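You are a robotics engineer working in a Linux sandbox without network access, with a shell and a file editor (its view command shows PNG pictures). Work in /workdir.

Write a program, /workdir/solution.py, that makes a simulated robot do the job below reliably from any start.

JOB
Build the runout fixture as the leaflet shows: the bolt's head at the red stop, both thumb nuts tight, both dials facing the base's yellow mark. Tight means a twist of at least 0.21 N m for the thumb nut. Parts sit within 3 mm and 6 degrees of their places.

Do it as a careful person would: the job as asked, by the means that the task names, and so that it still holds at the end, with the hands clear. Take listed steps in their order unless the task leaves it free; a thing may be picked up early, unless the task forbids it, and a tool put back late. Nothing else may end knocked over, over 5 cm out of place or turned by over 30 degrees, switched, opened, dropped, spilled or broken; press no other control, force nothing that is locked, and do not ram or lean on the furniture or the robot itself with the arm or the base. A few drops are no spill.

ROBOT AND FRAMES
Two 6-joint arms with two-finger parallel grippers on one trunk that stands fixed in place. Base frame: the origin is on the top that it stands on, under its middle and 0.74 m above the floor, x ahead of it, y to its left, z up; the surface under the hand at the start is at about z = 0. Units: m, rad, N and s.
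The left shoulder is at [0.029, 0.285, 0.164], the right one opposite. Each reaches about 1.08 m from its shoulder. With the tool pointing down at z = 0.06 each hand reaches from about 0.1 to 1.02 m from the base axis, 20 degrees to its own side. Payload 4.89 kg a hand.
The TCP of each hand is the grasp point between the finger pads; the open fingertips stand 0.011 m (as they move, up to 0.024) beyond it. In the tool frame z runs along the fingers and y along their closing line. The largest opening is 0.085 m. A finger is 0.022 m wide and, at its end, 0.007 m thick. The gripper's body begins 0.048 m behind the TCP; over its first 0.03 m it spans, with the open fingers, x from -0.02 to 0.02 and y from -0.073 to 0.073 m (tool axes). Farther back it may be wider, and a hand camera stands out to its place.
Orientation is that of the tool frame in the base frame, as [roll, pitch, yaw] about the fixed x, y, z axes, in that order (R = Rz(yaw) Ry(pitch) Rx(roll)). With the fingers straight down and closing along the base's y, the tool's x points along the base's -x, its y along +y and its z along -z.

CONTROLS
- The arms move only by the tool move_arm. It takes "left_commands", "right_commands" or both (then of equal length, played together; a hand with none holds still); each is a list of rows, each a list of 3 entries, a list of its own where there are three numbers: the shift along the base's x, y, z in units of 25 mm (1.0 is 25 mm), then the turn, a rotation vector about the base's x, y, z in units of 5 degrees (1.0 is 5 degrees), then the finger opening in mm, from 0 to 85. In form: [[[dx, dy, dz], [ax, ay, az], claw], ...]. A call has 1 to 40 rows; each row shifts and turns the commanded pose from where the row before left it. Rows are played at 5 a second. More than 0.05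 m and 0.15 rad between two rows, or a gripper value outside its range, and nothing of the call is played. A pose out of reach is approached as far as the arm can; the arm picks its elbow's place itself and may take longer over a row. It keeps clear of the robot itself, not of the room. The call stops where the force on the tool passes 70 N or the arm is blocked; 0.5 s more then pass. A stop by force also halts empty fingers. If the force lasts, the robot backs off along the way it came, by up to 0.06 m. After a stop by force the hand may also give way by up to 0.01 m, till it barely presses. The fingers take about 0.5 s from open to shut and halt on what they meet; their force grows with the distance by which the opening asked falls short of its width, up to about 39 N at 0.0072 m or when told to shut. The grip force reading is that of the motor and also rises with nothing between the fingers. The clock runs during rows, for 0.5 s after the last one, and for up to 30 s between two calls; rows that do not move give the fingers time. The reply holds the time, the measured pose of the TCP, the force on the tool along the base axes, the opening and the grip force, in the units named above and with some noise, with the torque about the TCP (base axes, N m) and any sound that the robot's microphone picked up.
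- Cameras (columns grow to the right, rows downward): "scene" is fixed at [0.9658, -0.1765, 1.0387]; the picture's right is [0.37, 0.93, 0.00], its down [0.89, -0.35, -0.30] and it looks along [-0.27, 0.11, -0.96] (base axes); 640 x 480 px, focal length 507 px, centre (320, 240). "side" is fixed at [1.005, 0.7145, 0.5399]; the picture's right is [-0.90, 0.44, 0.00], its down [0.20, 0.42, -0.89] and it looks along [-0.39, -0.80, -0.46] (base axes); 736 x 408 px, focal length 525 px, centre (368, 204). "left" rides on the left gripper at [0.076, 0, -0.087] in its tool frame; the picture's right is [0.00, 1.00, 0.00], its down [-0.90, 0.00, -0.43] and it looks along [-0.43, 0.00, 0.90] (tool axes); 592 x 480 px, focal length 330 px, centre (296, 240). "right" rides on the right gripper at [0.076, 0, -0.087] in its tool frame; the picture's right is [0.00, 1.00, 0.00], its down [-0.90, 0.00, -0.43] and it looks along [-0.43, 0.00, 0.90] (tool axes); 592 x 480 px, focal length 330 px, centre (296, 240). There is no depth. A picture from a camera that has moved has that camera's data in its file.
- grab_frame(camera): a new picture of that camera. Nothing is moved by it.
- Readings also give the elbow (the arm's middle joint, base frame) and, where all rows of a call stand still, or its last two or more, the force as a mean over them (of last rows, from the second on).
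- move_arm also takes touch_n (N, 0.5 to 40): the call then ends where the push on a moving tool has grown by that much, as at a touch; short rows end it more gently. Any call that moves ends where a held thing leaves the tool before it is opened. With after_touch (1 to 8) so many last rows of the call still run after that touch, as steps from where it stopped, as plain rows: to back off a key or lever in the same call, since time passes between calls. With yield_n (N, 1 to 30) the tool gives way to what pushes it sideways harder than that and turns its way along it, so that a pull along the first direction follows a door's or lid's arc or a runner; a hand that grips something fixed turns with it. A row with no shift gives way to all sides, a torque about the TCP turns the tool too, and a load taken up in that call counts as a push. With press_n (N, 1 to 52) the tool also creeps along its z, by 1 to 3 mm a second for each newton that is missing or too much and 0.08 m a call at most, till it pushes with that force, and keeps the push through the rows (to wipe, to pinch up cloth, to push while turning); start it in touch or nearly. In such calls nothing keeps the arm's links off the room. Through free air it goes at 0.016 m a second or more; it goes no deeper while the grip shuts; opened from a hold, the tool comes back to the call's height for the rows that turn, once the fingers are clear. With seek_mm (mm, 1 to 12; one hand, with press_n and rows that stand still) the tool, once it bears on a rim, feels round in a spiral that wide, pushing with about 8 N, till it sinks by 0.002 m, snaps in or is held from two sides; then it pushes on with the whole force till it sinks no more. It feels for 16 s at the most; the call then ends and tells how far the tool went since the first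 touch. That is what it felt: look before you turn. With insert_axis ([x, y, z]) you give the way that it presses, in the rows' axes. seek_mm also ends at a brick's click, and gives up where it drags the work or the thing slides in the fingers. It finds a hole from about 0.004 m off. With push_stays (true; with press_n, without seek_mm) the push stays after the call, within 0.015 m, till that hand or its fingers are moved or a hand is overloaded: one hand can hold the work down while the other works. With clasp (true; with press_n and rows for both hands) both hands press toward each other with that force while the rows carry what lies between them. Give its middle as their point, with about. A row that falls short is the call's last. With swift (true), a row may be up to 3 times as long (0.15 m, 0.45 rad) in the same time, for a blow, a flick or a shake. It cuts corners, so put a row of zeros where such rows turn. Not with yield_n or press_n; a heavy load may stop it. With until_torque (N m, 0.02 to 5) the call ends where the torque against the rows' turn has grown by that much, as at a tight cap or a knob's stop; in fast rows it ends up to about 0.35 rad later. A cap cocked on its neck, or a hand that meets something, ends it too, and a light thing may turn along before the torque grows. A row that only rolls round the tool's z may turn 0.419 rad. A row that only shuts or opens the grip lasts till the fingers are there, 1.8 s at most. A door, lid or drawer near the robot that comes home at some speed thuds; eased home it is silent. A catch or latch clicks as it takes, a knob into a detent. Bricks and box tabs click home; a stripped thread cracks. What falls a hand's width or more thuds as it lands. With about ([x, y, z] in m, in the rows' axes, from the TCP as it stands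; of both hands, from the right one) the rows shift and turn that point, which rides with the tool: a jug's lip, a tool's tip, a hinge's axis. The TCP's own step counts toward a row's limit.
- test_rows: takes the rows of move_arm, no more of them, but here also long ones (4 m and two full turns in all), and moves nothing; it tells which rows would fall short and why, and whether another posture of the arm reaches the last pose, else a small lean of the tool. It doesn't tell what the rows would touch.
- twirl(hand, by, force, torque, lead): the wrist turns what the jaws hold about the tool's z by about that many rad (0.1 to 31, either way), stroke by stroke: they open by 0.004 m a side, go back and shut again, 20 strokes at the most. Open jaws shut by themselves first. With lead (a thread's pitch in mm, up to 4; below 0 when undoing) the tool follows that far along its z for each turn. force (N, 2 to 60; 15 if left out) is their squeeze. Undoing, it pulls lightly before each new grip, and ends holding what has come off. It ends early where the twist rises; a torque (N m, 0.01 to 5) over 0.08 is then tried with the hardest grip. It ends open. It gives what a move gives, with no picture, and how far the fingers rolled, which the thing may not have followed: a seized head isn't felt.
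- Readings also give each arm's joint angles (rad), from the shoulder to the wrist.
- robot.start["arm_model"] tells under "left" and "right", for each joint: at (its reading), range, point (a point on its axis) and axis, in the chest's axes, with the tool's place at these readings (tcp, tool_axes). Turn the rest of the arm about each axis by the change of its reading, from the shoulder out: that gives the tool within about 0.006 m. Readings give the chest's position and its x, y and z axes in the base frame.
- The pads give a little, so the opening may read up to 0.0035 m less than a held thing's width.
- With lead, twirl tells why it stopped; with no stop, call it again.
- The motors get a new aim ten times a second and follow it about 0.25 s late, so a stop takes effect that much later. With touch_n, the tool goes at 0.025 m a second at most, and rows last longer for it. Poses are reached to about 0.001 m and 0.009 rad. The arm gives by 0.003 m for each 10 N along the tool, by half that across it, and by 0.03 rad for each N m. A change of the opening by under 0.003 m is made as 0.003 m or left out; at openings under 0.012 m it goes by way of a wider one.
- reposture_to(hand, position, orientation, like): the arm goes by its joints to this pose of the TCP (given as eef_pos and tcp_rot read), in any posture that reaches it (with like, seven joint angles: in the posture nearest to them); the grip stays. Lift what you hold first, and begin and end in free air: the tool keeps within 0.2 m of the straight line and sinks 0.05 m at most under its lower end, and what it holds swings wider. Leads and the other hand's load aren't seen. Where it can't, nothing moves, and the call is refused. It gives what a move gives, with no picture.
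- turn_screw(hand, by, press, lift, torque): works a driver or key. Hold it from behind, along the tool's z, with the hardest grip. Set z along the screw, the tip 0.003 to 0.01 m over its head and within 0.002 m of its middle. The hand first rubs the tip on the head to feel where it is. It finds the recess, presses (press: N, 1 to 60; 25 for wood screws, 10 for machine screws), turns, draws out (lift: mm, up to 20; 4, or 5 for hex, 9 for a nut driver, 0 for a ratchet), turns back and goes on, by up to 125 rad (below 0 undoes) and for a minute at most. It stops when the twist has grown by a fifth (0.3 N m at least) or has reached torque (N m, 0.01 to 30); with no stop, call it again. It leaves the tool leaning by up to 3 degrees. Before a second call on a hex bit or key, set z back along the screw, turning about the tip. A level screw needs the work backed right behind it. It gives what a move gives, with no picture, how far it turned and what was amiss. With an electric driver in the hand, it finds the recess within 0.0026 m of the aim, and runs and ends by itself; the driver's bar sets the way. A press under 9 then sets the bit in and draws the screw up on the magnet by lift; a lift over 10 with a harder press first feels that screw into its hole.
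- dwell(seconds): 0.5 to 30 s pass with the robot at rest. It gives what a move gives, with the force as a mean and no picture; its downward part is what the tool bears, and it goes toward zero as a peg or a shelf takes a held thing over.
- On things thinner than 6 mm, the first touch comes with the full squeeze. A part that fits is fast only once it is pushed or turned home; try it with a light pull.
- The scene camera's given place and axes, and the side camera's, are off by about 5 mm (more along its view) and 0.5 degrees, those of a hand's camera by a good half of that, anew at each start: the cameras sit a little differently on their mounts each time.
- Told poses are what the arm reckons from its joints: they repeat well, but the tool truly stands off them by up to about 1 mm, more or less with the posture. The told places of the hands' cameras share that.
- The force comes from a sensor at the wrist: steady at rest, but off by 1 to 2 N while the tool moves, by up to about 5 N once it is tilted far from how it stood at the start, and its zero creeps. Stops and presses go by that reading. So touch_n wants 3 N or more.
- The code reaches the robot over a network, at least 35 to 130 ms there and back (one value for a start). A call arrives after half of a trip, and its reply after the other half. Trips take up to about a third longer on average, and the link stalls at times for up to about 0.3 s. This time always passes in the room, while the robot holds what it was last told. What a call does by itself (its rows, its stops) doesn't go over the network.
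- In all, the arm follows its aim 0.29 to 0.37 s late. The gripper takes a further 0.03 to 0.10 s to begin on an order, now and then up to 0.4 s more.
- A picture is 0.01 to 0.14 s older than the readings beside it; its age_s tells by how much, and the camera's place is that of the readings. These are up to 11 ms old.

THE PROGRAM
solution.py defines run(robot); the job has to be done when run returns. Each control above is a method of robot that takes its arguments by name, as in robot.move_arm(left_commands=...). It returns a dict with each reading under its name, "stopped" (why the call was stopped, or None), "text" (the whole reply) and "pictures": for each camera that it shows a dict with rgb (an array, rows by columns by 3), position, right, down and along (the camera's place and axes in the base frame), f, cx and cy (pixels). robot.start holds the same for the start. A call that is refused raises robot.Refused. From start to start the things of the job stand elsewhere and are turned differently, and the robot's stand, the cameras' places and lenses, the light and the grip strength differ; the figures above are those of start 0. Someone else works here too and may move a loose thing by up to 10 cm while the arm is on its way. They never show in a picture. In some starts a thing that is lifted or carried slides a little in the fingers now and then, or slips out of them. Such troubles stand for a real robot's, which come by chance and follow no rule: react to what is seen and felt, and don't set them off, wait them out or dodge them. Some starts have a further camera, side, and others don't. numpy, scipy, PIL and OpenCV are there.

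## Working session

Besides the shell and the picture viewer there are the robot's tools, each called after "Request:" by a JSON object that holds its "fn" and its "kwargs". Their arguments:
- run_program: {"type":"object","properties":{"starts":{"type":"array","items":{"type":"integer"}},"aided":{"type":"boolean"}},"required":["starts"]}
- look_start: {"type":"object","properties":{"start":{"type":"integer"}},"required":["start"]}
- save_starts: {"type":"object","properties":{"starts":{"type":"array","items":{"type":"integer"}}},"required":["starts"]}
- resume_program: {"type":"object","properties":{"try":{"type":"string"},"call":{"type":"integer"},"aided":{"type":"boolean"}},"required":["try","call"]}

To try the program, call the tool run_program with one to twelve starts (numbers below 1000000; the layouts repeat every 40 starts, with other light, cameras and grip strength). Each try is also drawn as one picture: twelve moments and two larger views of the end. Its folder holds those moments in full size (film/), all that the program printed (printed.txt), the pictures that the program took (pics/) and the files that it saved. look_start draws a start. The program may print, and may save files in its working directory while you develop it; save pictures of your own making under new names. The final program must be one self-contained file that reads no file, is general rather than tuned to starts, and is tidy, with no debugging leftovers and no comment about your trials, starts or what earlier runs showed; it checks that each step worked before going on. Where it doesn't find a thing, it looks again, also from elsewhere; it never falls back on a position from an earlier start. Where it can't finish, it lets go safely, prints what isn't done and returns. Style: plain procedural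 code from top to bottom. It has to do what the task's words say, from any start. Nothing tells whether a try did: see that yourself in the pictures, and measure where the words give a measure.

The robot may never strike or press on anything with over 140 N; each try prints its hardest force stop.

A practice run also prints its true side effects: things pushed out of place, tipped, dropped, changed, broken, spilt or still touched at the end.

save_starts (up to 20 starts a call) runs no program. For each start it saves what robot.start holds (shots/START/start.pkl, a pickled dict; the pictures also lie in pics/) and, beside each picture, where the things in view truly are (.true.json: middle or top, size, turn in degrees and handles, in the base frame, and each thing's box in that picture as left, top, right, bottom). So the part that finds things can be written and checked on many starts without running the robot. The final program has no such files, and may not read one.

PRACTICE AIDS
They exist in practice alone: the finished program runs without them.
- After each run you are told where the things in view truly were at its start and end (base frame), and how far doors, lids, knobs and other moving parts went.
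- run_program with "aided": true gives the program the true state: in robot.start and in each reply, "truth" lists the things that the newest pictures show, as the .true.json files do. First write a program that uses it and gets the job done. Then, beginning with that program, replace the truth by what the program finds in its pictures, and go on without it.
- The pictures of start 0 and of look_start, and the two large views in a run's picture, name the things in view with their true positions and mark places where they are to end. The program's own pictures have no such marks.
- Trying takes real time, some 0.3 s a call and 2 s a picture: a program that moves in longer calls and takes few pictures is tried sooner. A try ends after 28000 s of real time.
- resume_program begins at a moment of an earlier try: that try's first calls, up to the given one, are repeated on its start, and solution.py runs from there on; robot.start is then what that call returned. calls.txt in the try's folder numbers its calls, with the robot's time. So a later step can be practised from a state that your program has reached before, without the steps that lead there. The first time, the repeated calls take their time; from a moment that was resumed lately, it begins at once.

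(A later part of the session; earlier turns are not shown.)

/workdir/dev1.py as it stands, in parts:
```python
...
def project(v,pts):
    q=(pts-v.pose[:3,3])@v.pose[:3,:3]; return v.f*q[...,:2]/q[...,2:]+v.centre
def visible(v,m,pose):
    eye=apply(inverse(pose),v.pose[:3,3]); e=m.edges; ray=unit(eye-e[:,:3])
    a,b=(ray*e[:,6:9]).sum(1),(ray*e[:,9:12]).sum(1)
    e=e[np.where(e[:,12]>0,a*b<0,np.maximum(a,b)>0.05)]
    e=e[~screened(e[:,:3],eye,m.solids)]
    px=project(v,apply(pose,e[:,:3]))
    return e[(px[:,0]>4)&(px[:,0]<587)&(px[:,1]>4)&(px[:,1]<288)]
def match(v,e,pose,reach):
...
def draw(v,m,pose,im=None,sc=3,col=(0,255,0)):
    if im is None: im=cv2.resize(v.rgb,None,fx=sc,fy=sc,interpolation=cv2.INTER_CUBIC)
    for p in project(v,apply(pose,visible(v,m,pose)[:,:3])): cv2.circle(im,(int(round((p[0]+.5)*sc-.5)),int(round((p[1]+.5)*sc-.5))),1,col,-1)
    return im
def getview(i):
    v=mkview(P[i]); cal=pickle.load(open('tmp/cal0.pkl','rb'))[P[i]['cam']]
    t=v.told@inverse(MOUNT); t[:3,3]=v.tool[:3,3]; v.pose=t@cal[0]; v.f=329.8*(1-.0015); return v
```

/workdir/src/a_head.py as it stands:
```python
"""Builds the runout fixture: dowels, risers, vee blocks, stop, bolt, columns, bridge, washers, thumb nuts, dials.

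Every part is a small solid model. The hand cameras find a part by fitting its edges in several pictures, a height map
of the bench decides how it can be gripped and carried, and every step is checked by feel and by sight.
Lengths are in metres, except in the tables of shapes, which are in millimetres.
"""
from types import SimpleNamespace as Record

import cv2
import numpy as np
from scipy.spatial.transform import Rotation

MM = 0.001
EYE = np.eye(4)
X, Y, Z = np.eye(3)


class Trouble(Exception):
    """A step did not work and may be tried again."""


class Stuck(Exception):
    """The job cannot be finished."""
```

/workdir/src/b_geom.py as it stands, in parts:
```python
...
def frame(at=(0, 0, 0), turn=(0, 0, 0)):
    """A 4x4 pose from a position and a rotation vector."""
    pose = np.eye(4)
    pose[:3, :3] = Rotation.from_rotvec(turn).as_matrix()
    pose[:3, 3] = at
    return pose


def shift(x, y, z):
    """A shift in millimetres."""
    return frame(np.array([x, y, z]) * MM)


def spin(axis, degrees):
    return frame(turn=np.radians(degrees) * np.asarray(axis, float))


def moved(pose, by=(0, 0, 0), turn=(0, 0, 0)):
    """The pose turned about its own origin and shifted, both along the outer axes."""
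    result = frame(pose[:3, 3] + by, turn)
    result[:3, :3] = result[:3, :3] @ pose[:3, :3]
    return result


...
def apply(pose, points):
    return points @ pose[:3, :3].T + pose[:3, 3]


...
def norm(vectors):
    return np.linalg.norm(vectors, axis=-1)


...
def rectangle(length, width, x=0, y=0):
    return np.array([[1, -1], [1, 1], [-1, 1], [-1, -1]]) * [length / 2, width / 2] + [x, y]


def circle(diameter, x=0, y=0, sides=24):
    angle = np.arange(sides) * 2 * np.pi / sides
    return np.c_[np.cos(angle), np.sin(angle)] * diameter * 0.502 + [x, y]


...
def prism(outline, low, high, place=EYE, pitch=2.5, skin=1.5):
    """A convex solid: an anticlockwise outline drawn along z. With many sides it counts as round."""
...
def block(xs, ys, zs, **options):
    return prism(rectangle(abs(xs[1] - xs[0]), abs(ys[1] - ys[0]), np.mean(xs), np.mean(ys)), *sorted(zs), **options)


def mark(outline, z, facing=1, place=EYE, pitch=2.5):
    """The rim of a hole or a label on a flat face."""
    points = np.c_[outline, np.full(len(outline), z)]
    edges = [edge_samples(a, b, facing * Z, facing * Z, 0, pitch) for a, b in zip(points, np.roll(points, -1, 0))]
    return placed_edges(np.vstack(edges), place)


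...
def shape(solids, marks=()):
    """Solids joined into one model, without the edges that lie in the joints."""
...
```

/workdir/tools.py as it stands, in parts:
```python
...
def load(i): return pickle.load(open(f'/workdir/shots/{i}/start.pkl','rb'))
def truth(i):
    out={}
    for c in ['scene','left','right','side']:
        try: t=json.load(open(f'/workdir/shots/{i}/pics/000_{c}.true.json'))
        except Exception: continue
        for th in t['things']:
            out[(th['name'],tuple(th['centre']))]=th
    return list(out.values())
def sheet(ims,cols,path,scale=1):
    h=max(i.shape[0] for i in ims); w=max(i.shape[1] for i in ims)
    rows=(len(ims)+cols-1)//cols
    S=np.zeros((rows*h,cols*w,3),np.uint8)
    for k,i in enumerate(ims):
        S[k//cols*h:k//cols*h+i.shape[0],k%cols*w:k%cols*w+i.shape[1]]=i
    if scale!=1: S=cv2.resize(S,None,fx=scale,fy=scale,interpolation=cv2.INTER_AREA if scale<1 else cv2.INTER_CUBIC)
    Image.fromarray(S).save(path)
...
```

View /workdir/tmp/a.png

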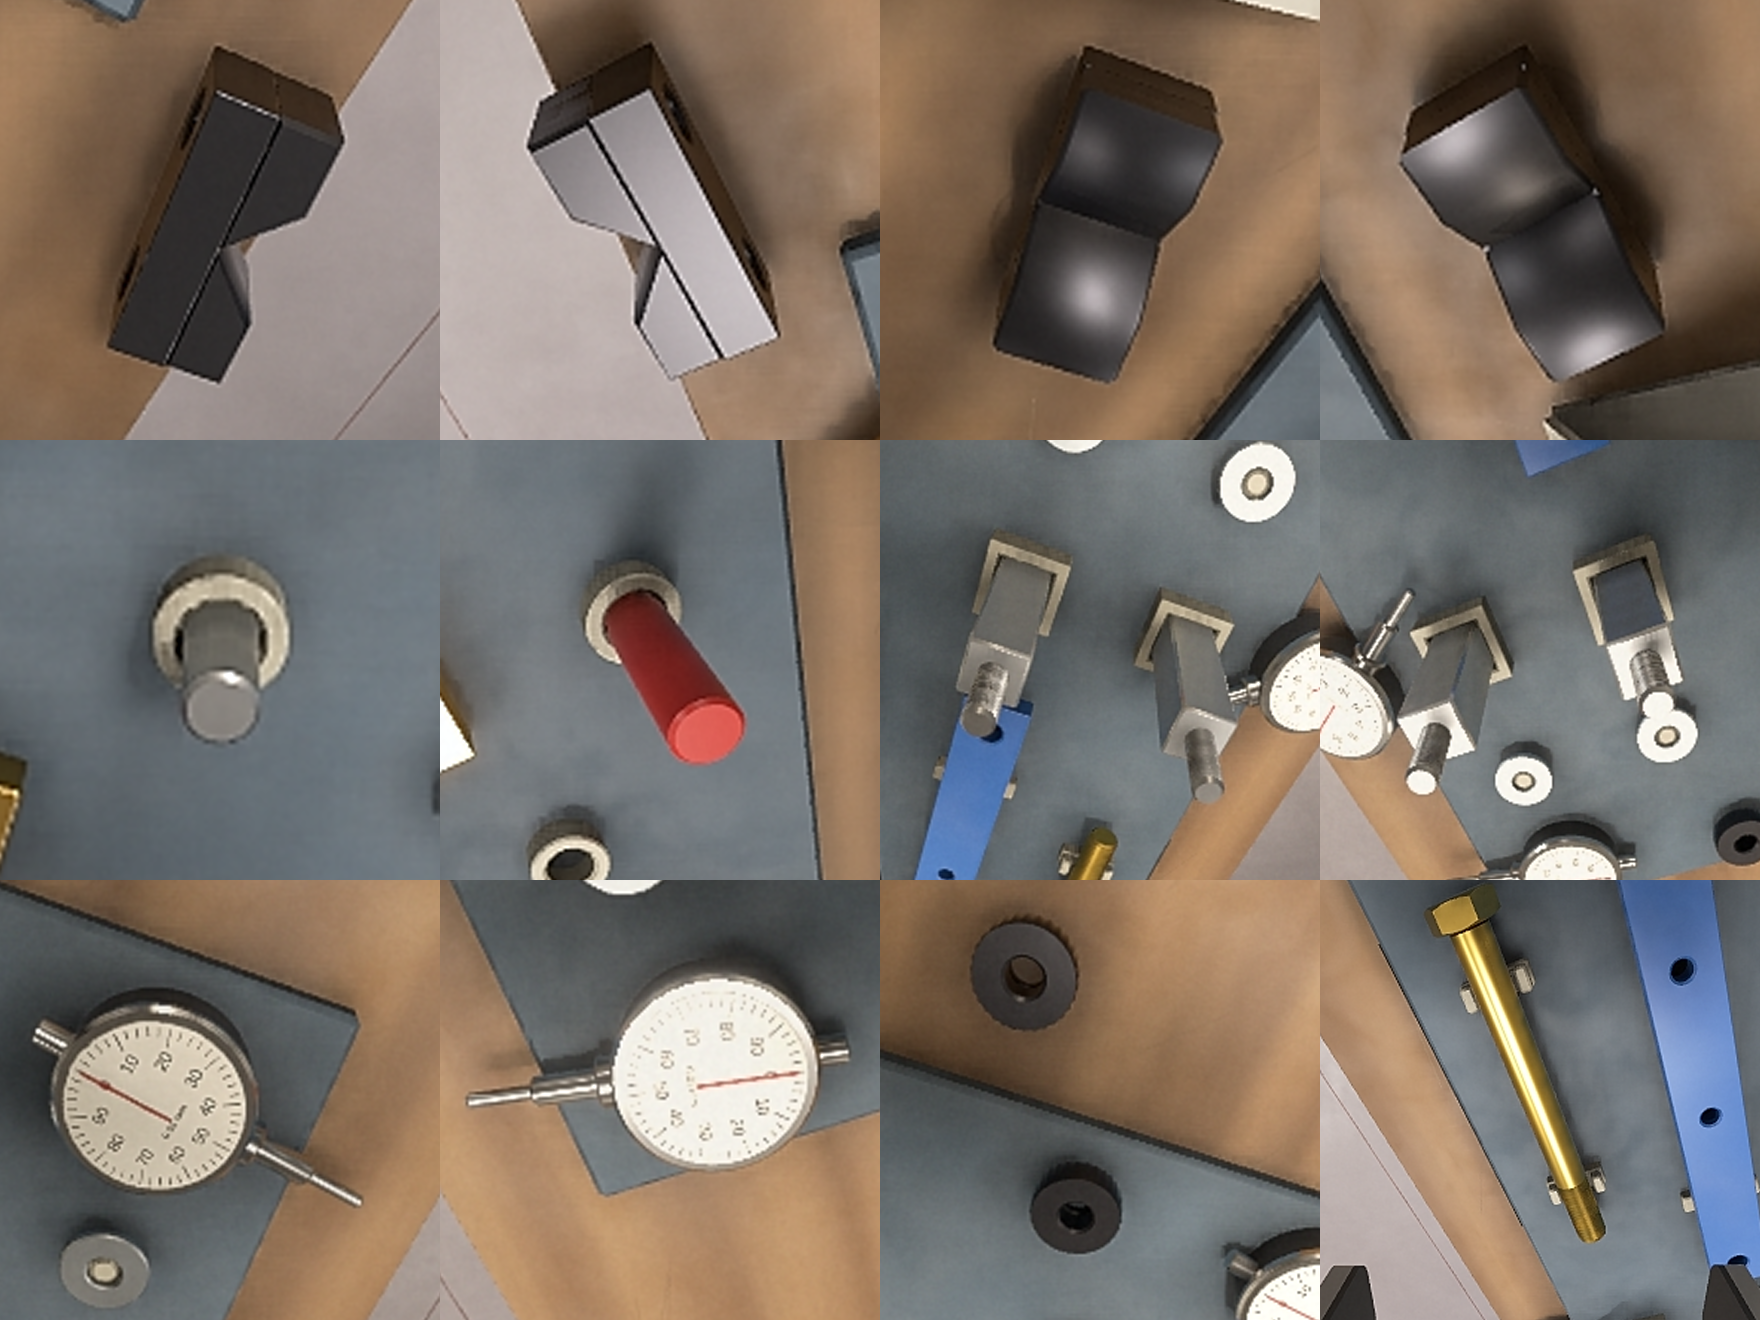

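View /workdir/tmp/b.png

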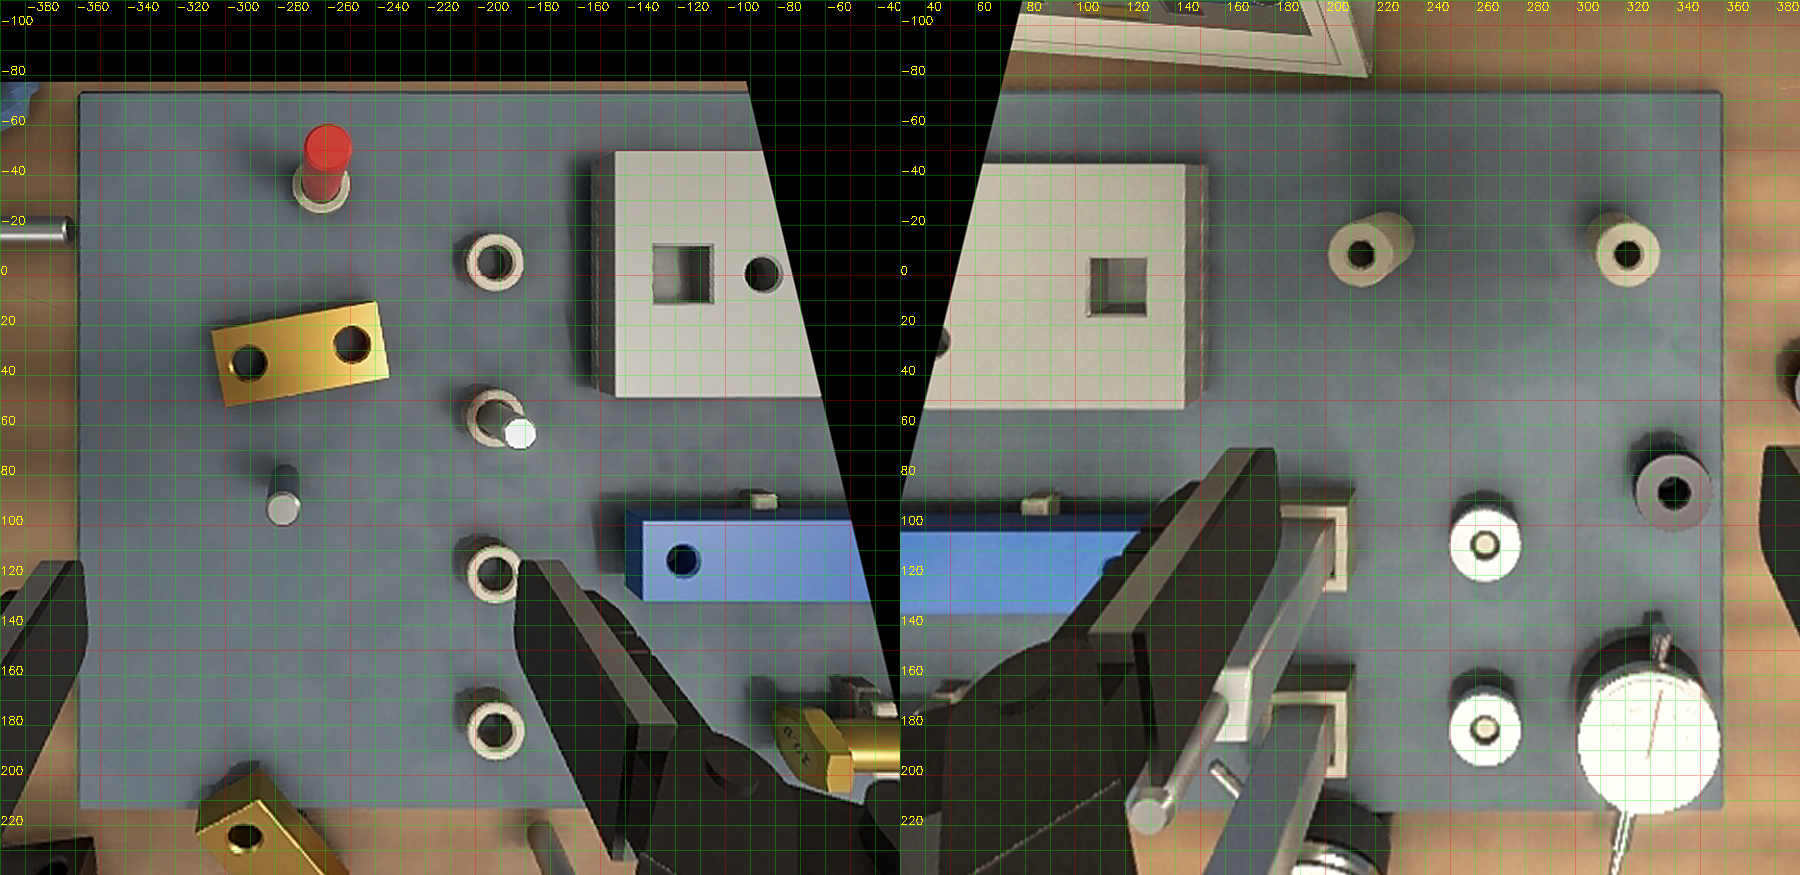

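```bash
cd /workdir; cat > t3.py <<'E'
exec(open('dev1.py').read())
ALONGX=np.eye(4); ALONGX[:3,:3]=[[0,0,1],[1,0,0],[0,1,0]]
def fitdims(name,fn,d0,pose,idx,free=(0,1,2,3,4,5),r=0.05):
    V=[getview(i) for i in idx]; d=np.array(d0,float); free=list(free)
    for reach in(4,3,2,2,1.5,1.2,1,1,1):
        m=fn(*d); m.edges=np.c_[m.edges,np.arange(len(m.edges))]
        D=[]
        for k in range(len(d)):
            e=fn(*(d+1e-4*np.eye(len(d))[k])).edges
            D.append((e[:,:3]-m.edges[:,:3])/1e-4 if len(e)==len(m.edges) else 0*m.edges[:,:3])
        D=np.array(D).reshape(len(d),len(m.edges),3)
        E=[visible(v,m,pose) for v in V]; Mt=[match(v,e,pose,reach) if len(e) else None for v,e in zip(V,E)]
        def mk(x):
            y=np.zeros(6); y[free]=x[:len(free)]; return moved(pose,y[:3]*MM,y[3:]*.02)
        def res(x):
            B=mk(x); return np.concatenate([((project(v,apply(B,e[:,:3]+np.tensordot(x[len(free):],D[:,e[:,13].astype(int)],1)))*t[0]).sum(1)-t[1])*np.sqrt(t[2]) for v,e,t in zip(V,E,Mt) if t]+[x*.3])
        x=least_squares(res,np.zeros(len(free)+len(d)),loss='cauchy',f_scale=reach/2).x
        pose=mk(x); d=d+x[len(free):]
    print(name,np.round(d,1),'at',np.round(pose[:3,3]*1000-[475,-50,0],1),np.round(Rotation.from_matrix(pose[:3,:3]).as_euler('xyz',degrees=True),1),np.round(np.mean(np.concatenate([t[2] for t in Mt if t])),2))
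    v=V[0]; im=draw(v,fn(*d),pose); p=(project(v,pose[:3,3])+.5)*3; R=3*r*330/norm(v.pose[:3,3]-pose[:3,3]); size=380
    ims.append(cv2.warpAffine(im,np.array([[size/2/R,0,size/2-p[0]*size/2/R],[0,size/2/R,size/2-p[1]*size/2/R]]),(size,size),flags=cv2.INTER_AREA))
ims=[]
at=lambda x,y,z:shift(475+x,-50+y,z)
def vee(h,b,hole): return shape([prism([(0,-14),(32,-14),(32,14),(h,14),(0,14-b)],-15,15,ALONGX),prism([(0,-14),(0,14-b),(-h,14),(-32,14),(-32,-14)],-15,15,ALONGX)],[mark(circle(hole,0,y),-14,-1) for y in(-20,20)])
fitdims('veeside',vee,[14.1,14.1,13],frame([.726,-.436,.015])@spin(Z,6)@spin(Y,90),[21,19,20])
fitdims('vee',vee,[14.1,14.1,13],frame([.342,-.312,.014])@spin(Z,10),[22,23,24])
fitdims('riser',lambda h,s:shape([block((-15,15),(-32,32),(-6,6))],[mark(circle(h,0,y),6) for y in(-s,s)]),[13.5,20],frame([.505,-.32,.016])@spin(Z,10),[25,26,27,28,29,30])
fitdims('dowel',lambda a,h:shape([prism(circle(a),-17,h)]),[12,17.1],frame([.556,-.326,.027]),[25,26,27,28,29,30],(0,1),.03)
fitdims('stop',lambda a,h:shape([prism(circle(a),-22,h)]),[14,32.1],frame([.44,-.312,.042]),[27,25,26,28,29,30],(0,1),.05)
def ring(o,i,h): return shape([prism(circle(o),0,h)],[mark(circle(i),h)])
for x in(-7,55,117,179): fitdims('ring',ring,[22,13.5,6.1],at(x,-195,10),[28,29,30,25,26,27],(0,1),.03)
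fitdims('stopring',ring,[22,13.5,6.1],at(-35,-262,10),[27,28,29,30,25,26],(0,1),.03)
for y in(222,322): fitdims('post',ring,[22,9,30.1],at(-12,y,10),[58,59,60],(0,1),.04)
fitdims('bridge',lambda a,b,c,d:shape([block((-15,15),(-145,145),(-6,6))],[mark(circle(a,0,y),6) for y in(-b,b)]+[mark(circle(c,0,y),6) for y in(-d,d)]),[12,130,9,32],at(105,0,24),[35,34,36,31,32,33],r=.15)
ALY=spin(X,-90)
fitdims('bolt',lambda a,b:shape([prism(circle(a),-85+b,85,ALY),prism(circle(27.6,sides=6),-85,-85+b,ALY)]),[15,10.1],at(175,0,26),[32,31,33],r=.1)
fitdims('column',lambda a,b:shape([block((-10,10),(-10,10),(-45,b)),prism(circle(a),b,55)]),[10,25.1],at(100,197,65),[49,50,51,53,54],(0,1,2),r=.07)
fitdims('socket',lambda a,b,h:shape([block((-a,a),(-a,a),(0,h))],[mark(rectangle(b,b),h)]),[15.1,22,10.1],at(100,197,10),[49,50,51,53,54],(0,1),r=.04)
fitdims('washer',lambda a,b:shape([prism(circle(a),-2,2)],[mark(circle(b),2)]),[26,11],at(170,265,20),[52,53,54,49,50,51],(0,1,2),r=.03)
fitdims('nut',ring,[29,11,12.1],at(80,336,10),[55,56,57],(0,1),r=.03)
def dial(a,b,c,d,e,f,g,h,k):
    return shape([prism(circle(54),-9.5,9.5,ALONGX),prism(circle(a,k,0,12),26,b),prism(circle(c,k,0,12),-d,-26),prism(circle(e,k,0,12),-f,-d),prism(circle(g,k,0,12),-h,-f)],[mark(circle(48),9.5,1,ALONGX)])
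fitdims('dial',dial,[7,36.1,12,32.1,8,48.1,4,66.1,0],at(176,326,19.5)@spin(Z,-12)@spin(Y,-90),[54,52,53,50,56],r=.07)
tools.sheet(ims,5,'tmp/a.png')
E
python3 t3.py
```

```text
veeside [14.4 14.6 23.9] at [ 250.7 -386.4   14.6] [-5.3 89.5  1.7] 0.6
vee [15.7 15.1 13. ] at [-132.9 -262.1   14.2] [ 0.  -0.1  9.9] 0.51
riser [13.7 20. ] at [  30.2 -269.9   15.3] [-0.3  1.7 10.1] 0.69
dowel [11.5 15.4] at [  81.  -276.1   27. ] [0. 0. 0.] 0.64
stop [13.9 30.8] at [ -34.8 -262.1   42. ] [0. 0. 0.] 0.66
ring [21.8 13.5  8.9] at [  -4.7 -195.2   10. ] [0. 0. 0.] 0.75
ring [22.  15.3  9.5] at [  55.2 -195.2   10. ] [0. 0. 0.] 0.64
ring [21.6 13.5  9. ] at [ 115.2 -195.    10. ] [0. 0. 0.] 0.74
ring [21.8 13.3  8.8] at [ 175.4 -195.1   10. ] [0. 0. 0.] 0.76
stopring [22.1 15.3  9.4] at [ -34.8 -262.1   10. ] [0. 0. 0.] 0.55
post [21.8  8.7 39.5] at [-14.7 224.9  10. ] [0. 0. 0.] 0.67
post [22.9  9.2 30. ] at [-12.5 321.1  10. ] [0. 0. 0.] 0.31
bridge [ 11.1 129.6   8.7  33. ] at [ 1.052e+02 -1.000e-01  2.310e+01] [-0.1  1.   0. ] 0.67
bolt [15.5  9.4] at [ 1.758e+02 -1.000e-01  2.450e+01] [-0.7  3.4 -0.1] 0.57
column [ 8.9 25.8] at [100.6 197.2  65.2] [0. 0. 0.] 0.52
socket [16.  23.7 14.1] at [100.4 197.   10. ] [0. 0. 0.] 0.54
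washer [27.2 11.6] at [170.5 265.   19.9] [0. 0. 0.] 0.75
nut [28.7 12.3 16. ] at [ 78.4 335.8  10. ] [0. 0. 0.] 0.61
dial [ 5.2 29.7  6.  41.1  1.7 51.2  1.7 68.3  2.7] at [172.  326.   16.6] [ 167.3  -88.8 -179.2] 0.36
```

View /workdir/tmp/a.png

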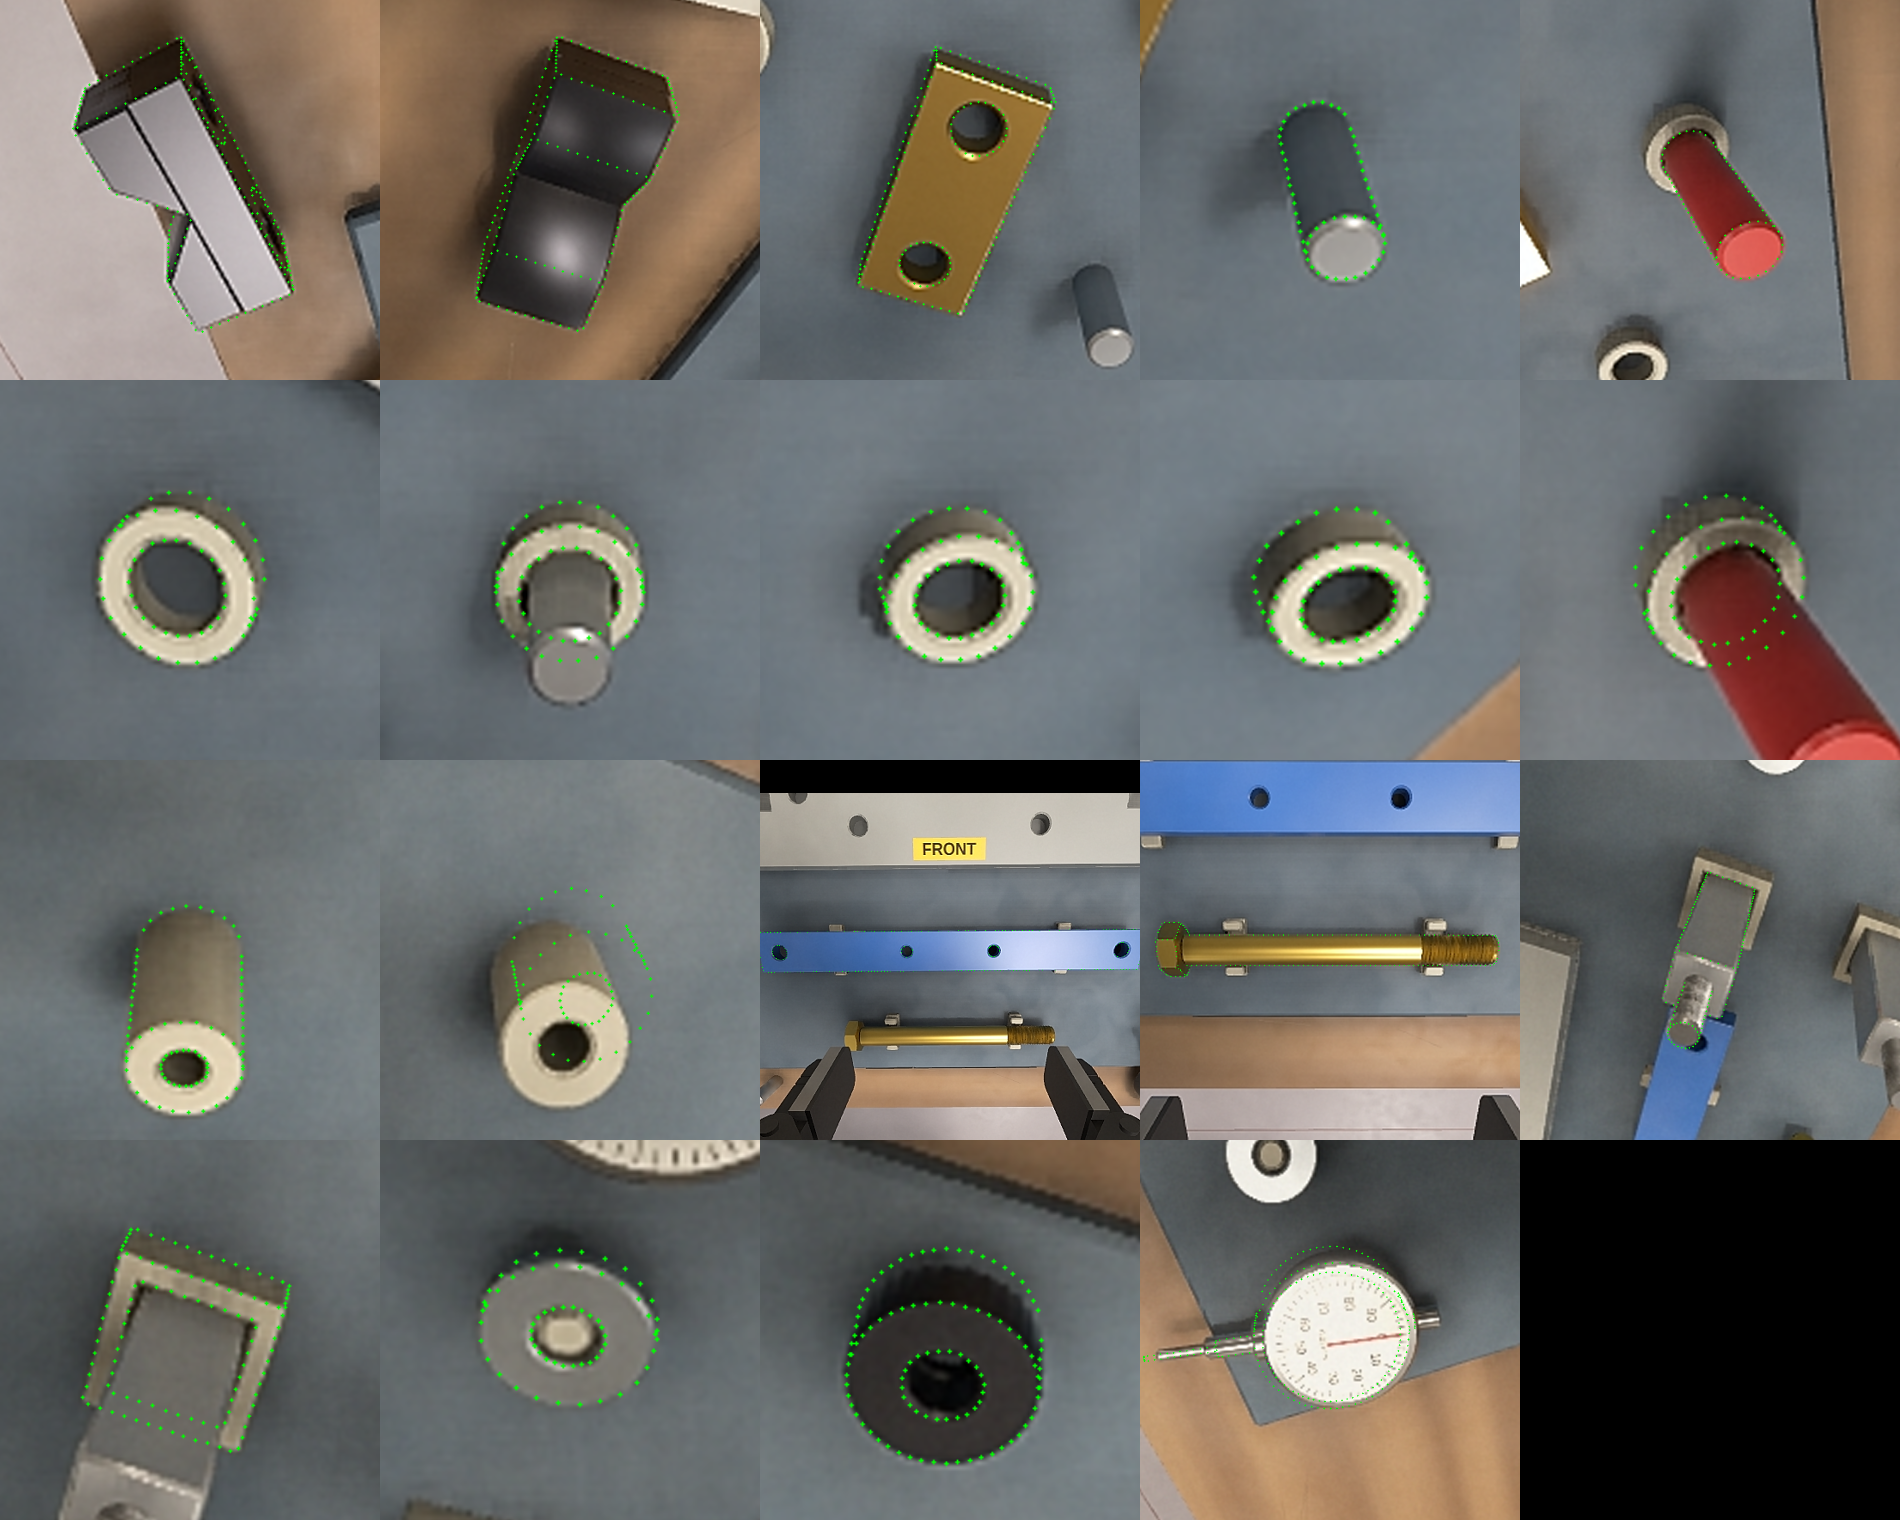

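```bash
cd /workdir
python3 -c "
from tools import *
import collections
D=collections.defaultdict(list)
for i in range(40):
    T=truth(i); b=np.array([t['centre'] for t in T if t['name']=='end stop'][0])-[-.035,-.262,0]; b[2]=0
    for t in T: D[t['name']].append(np.array(t['centre'])-b)
    print(i,np.round(b[:2],3),[ (t['name'][:5],t['tilt']) for t in T if (t['tilt']>0 and t['name'] in('dowel pin','riser block','vee block')) or (t['name']=='dial gauge' and t['tilt']!=90)])
for n,l in D.items(): print(n,np.round(np.min(l,0),3),np.round(np.max(l,0),3))
"
cat > solution.py <<'E'
import numpy as np, pickle, time
from scipy.spatial.transform import Rotation as Rot
S={}
DOWN=np.diag([-1.,1,-1])
def ori(yaw=0,pitch=0,roll=0):
    return Rot.from_euler('ZYX',[yaw,pitch,roll],degrees=True).as_matrix()@DOWN
def go(robot,h,p,yaw=0,pitch=0):
    p0,y0,q0=S[h]; p=np.array(p,float)
    n=int(max(np.linalg.norm(p-p0)/0.048,np.radians(np.hypot(yaw-y0,pitch-q0))/0.145))+1
    Rs=[ori(y0+(yaw-y0)*k/n,q0+(pitch-q0)*k/n) for k in range(n+1)]
    rows=[[list((p-p0)/n/0.025),list(Rot.from_matrix(b@a.T).as_rotvec(degrees=True)/5),85] for a,b in zip(Rs,Rs[1:])]+[[[0,0,0],[0,0,0],85]]
    S['r']=robot.move_arm(**{h+'_commands':rows}); S[h]=(p,yaw,pitch)
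    if S['r']['stopped']: print(h,p,yaw,pitch,S['r']['stopped'])
def snap(robot,h,tag):
    r=robot.grab_frame(camera=h)
    S.setdefault('pics',[]).append(dict(cam=h,tag=tag,pic=r['pictures'][h],r={k:v for k,v in S['r'].items() if k not in('pictures','truth')}))
def look(robot,h,at,dist,yaw,pitch,tag):
    R=ori(yaw,pitch); ray=R@np.array([-0.26,0,0.966]); cam=np.array(at)-dist*ray
    go(robot,h,cam-R@np.array([0.076,0,-0.087]),yaw,pitch); snap(robot,h,tag)
def run(robot):
    S['r']=robot.start
    for h in('left','right'): S[h]=(np.array(robot.start[h+'_eef_pos']),0,0)
    T=robot.start['truth']; T=T['things'] if isinstance(T,dict) else T
    B=np.array([t['centre'] for t in T if t['name']=='long test bolt'][0])-[.175,0,0]; B[2]=0
    go(robot,'left',[0.45,0.6,0.33])
    for h,s in(('right',-1),('left',1)):
        look(robot,h,[0.5,0,0],0.48,0,10,'over')
        for yaw,pitch,dist in ((0,0,.2),(0,28,.22),(-60*s,10,.21),(-100*s,-20,.24)):
            look(robot,h,B+[0,0,.03],dist,yaw,pitch,'base')
        for y in (0.05,0.14,0.23,0.32,0.41): look(robot,h,B+[-0.02,s*y,0],0.3,-90*s,0,'survey')
        for y in (0.45,0.36,0.27,0.18,0.09): look(robot,h,B+[0.16,s*y,0],0.3,90*s,0,'survey')
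        for yaw,pitch,dist in ((100*s,-20,.24),(60*s,10,.21)):
            look(robot,h,B+[0,0,.03],dist,yaw,pitch,'base')
        if h=='right': go(robot,h,[0.45,-0.6,0.33])
    if S.get('detail',True):
        go(robot,'left',B+[.3,.2,.25],100,0)
        for y in (0.0,0.12,0.25,0.38):
            go(robot,'left',B+[.36,y,.06],-160,-20) if y else (go(robot,'left',B+[.36,y,.25],-160,-20),go(robot,'left',B+[.36,y,.06],-160,-20)); snap(robot,'left','low')
            go(robot,'left',B+[.31,y,-.0+.05],-160,-45); snap(robot,'left','low')
    pickle.dump(S['pics'],open('pics.pkl','wb'))
E
```

```text
0 [ 0.475 -0.05 ] [('dowel', 90), ('riser', 12), ('vee b', 90), ('dial ', 102)]
1 [0.425 0.1  ] [('dowel', 90)]
2 [0.425 0.1  ] [('dowel', 90), ('riser', 14), ('vee b', 90)]
3 [0.425 0.1  ] [('vee b', 9)]
4 [0.475 0.05 ] [('vee b', 9)]
5 [0.425 0.1  ] [('vee b', 30), ('vee b', 13)]
6 [ 0.475 -0.1  ] [('dial ', 102)]
7 [0.475 0.05 ] [('vee b', 29)]
8 [ 0.475 -0.1  ] [('riser', 17), ('vee b', 90), ('dial ', 102)]
9 [0.425 0.1  ] []
10 [ 0.425 -0.1  ] []
11 [0.425 0.1  ] [('vee b', 26), ('vee b', 10), ('dial ', 104)]
12 [ 0.475 -0.05 ] [('riser', 14)]
13 [ 0.475 -0.05 ] []
14 [ 0.425 -0.1  ] [('dial ', 75)]
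15 [0.425 0.1  ] []
16 [ 0.425 -0.1  ] [('vee b', 10), ('vee b', 12), ('dial ', 89)]
17 [0.475 0.05 ] [('riser', 14), ('vee b', 90)]
18 [0.475 0.05 ] [('dowel', 90), ('riser', 21), ('vee b', 19)]
19 [ 0.475 -0.05 ] [('riser', 21), ('vee b', 10)]
20 [0.425 0.1  ] [('dowel', 90), ('dial ', 75)]
21 [ 0.425 -0.1  ] []
22 [ 0.425 -0.1  ] [('vee b', 26)]
23 [0.425 0.1  ] []
24 [0.425 0.1  ] [('vee b', 11)]
25 [ 0.475 -0.05 ] []
26 [0.475 0.05 ] [('vee b', 13)]
27 [ 0.475 -0.05 ] [('riser', 23), ('vee b', 10), ('dial ', 86)]
28 [ 0.475 -0.05 ] []
29 [ 0.475 -0.05 ] [('vee b', 13), ('dial ', 95)]
30 [ 0.475 -0.1  ] [('vee b', 12)]
31 [0.425 0.1  ] [('dowel', 90), ('vee b', 13)]
32 [0.425 0.1  ] [('vee b', 16)]
33 [0.475 0.05 ] [('vee b', 12)]
34 [ 0.475 -0.05 ] [('riser', 22), ('vee b', 14)]
35 [0.425 0.1  ] []
36 [0.475 0.05 ] []
37 [0.475 0.05 ] [('dowel', 90)]
38 [0.475 0.05 ] []
39 [ 0.475 -0.05 ] [('vee b', 90), ('vee b', 30)]
dowel pin [-0.121 -0.425  0.006] [0.259 0.116 0.027]
riser block [-0.207 -0.444  0.006] [ 0.234 -0.072  0.016]
vee block [-0.133 -0.428  0.014] [0.255 0.008 0.024]
end stop [-0.035 -0.262  0.042] [-0.035 -0.262  0.042]
long test bolt [ 0.175 -0.     0.026] [0.176 0.    0.026]
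gauge bridge [ 0.095 -0.027  0.024] [0.114 0.    0.024]
square column [0.1   0.197 0.065] [0.171 0.197 0.065]
thick washer [0.1   0.265 0.02 ] [0.17  0.265 0.02 ]
dial gauge [-0.123  0.12   0.01 ] [0.234 0.444 0.024]
```

Request:
{"fn": "run_program", "kwargs": {"starts": [3,1], "aided": true}}

```text
start 3: the program ran to its end; ended at 98 s after 88 calls; force stops 0; side effects: runout leaflet is still touched; picture: runs/006_start3/film.png
truly, at the start (base frame, m): dowel pin middle [0.416, -0.182, 0.027], turned 103.0 degrees; dowel pin middle [0.63, -0.041, 0.027], turned -80.0 degrees; dowel pin middle [0.446, -0.085, 0.027], turned -161.0 degrees; dowel pin middle [0.421, -0.154, 0.027], turned -87.0 degrees; riser block middle [0.509, -0.328, 0.006], turned -109.0 degrees; vee block middle [0.563, -0.25, 0.024], turned 14.0 degrees; riser block middle [0.485, -0.162, 0.016], turned 90.0 degrees; vee block middle [0.322, -0.18, 0.02], turned -124.0 degrees; end stop middle [0.39, -0.162, 0.042], turned 90.0 degrees; long test bolt middle [0.6, 0.1, 0.026], turned 180.0 degrees; gauge bridge middle [0.53, 0.1, 0.024], turned 90.0 degrees; square column middle [0.595, 0.297, 0.065], turned 90.0 degrees; thick washer middle [0.595, 0.365, 0.02], turned 90.0 degrees; square column middle [0.525, 0.297, 0.065], turned 90.0 degrees; thick washer middle [0.525, 0.365, 0.02], turned 90.0 degrees; dial gauge middle [0.354, 0.405, 0.02], turned 14.0 degrees
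truly, at the end (base frame, m): dowel pin middle [0.416, -0.182, 0.027], turned 103.0 degrees; dowel pin middle [0.63, -0.041, 0.027], turned -80.0 degrees; dowel pin middle [0.446, -0.085, 0.027], turned -161.0 degrees; dowel pin middle [0.421, -0.154, 0.027], turned -87.0 degrees; riser block middle [0.509, -0.328, 0.006], turned -109.0 degrees; vee block middle [0.563, -0.25, 0.024], turned 14.0 degrees; riser block middle [0.485, -0.162, 0.016], turned 90.0 degrees; vee block middle [0.322, -0.18, 0.02], turned -124.0 degrees; end stop middle [0.39, -0.162, 0.042], turned 90.0 degrees; long test bolt middle [0.601, 0.1, 0.026], turned 180.0 degrees; gauge bridge middle [0.53, 0.1, 0.024], turned 90.0 degrees; square column middle [0.596, 0.297, 0.065], turned 90.0 degrees; thick washer middle [0.596, 0.365, 0.02], turned 90.0 degrees; square column middle [0.526, 0.297, 0.065], turned 90.0 degrees; thick washer middle [0.526, 0.365, 0.02], turned 90.0 degrees; dial gauge middle [0.355, 0.405, 0.02], turned 14.0 degrees
left [0.785 0.1   0.25 ] -160 -20 stopped in row 31 (left hand): the arm was blocked (upper arm on something outside); the commanded pose is now the measured one
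left [0.785 0.1   0.06 ] -160 -20 stopped in row 5 (left hand): the arm was blocked (upper arm on something outside); the commanded pose is now the measured one
left [0.735 0.1   0.05 ] -160 -45 stopped in row 2 (left hand): the arm was blocked (upper arm on something outside); the commanded pose is now the measured one
left [0.735 0.35  0.05 ] -160 -45 stopped in row 5 (left hand): the arm was blocked (upper arm on something outside); the commanded pose is now the measured one
left [0.785 0.48  0.06 ] -160 -20 stopped in row 3 (left hand): the arm was blocked; the commanded pose is now the measured one

start 1: the program ran to its end; ended at 97 s after 88 calls; force stops 0; side effects: runout leaflet is still touched; picture: runs/006_start1/film.png
truly, at the start (base frame, m): dowel pin middle [0.434, -0.289, 0.017], turned 122.0 degrees; dowel pin middle [0.67, 0.201, 0.006], turned -93.0 degrees; dowel pin middle [0.493, -0.117, 0.027], turned -85.0 degrees; dowel pin middle [0.442, -0.122, 0.027], turned 63.0 degrees; riser block middle [0.622, -0.036, 0.016], turned 90.0 degrees; vee block middle [0.645, -0.291, 0.014], turned 147.0 degrees; riser block middle [0.472, -0.179, 0.016], turned 23.0 degrees; vee block middle [0.478, -0.306, 0.014], turned -165.0 degrees; end stop middle [0.39, -0.162, 0.042], turned 90.0 degrees; long test bolt middle [0.6, 0.1, 0.026], turned 180.0 degrees; gauge bridge middle [0.53, 0.1, 0.024], turned 90.0 degrees; square column middle [0.595, 0.297, 0.065], turned 90.0 degrees; thick washer middle [0.595, 0.365, 0.02], turned 90.0 degrees; square column middle [0.525, 0.297, 0.065], turned 90.0 degrees; thick washer middle [0.525, 0.365, 0.02], turned 90.0 degrees; dial gauge middle [0.643, 0.528, 0.01], turned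 130.0 degrees
truly, at the end (base frame, m): dowel pin middle [0.434, -0.289, 0.017], turned 122.0 degrees; dowel pin middle [0.67, 0.201, 0.006], turned -93.0 degrees; dowel pin middle [0.493, -0.117, 0.027], turned -85.0 degrees; dowel pin middle [0.442, -0.122, 0.027], turned 63.0 degrees; riser block middle [0.623, -0.036, 0.016], turned 90.0 degrees; vee block middle [0.645, -0.291, 0.014], turned 147.0 degrees; riser block middle [0.472, -0.179, 0.016], turned 23.0 degrees; vee block middle [0.478, -0.306, 0.014], turned -165.0 degrees; end stop middle [0.39, -0.162, 0.042], turned 90.0 degrees; long test bolt middle [0.601, 0.1, 0.026], turned 180.0 degrees; gauge bridge middle [0.531, 0.1, 0.024], turned 90.0 degrees; square column middle [0.596, 0.297, 0.065], turned 90.0 degrees; thick washer middle [0.596, 0.365, 0.02], turned 90.0 degrees; square column middle [0.526, 0.297, 0.065], turned 90.0 degrees; thick washer middle [0.526, 0.365, 0.02], turned 90.0 degrees; dial gauge middle [0.643, 0.528, 0.01], turned 130.0 degrees
left [0.785 0.1   0.25 ] -160 -20 stopped in row 32 (left hand): the arm was blocked (upper arm on something outside); the commanded pose is now the measured one
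left [0.785 0.1   0.06 ] -160 -20 stopped in row 5 (left hand): the arm was blocked (upper arm on something outside); the commanded pose is now the measured one
left [0.735 0.1   0.05 ] -160 -45 stopped in row 2 (left hand): the arm was blocked (upper arm on something outside); the commanded pose is now the measured one
left [0.735 0.35  0.05 ] -160 -45 stopped in row 5 (left hand): the arm was blocked (upper arm on something outside); the commanded pose is now the measured one
left [0.785 0.48  0.06 ] -160 -20 stopped in row 4 (left hand): the arm was blocked; the commanded pose is now the measured one
left [0.735 0.48  0.05 ] -160 -45 stopped in row 5 (left hand): the arm was blocked (upper arm on something outside); the commanded pose is now the measured one
```

```bash
cd /workdir
python3 -c "
from tools import *
P=pickle.load(open('runs/006_start3/pics.pkl','rb'))
print([(i,p['tag']) for i,p in enumerate(P)][-10:])
sheet([P[i]['pic']['rgb'] for i in (0,6,8,9,10,12,24,26,27,28,30,39)],4,'tmp/a.png',0.8)
"
```

```text
[(32, 'base'), (33, 'base'), (34, 'low'), (35, 'low'), (36, 'low'), (37, 'low'), (38, 'low'), (39, 'low'), (40, 'low'), (41, 'low')]
```

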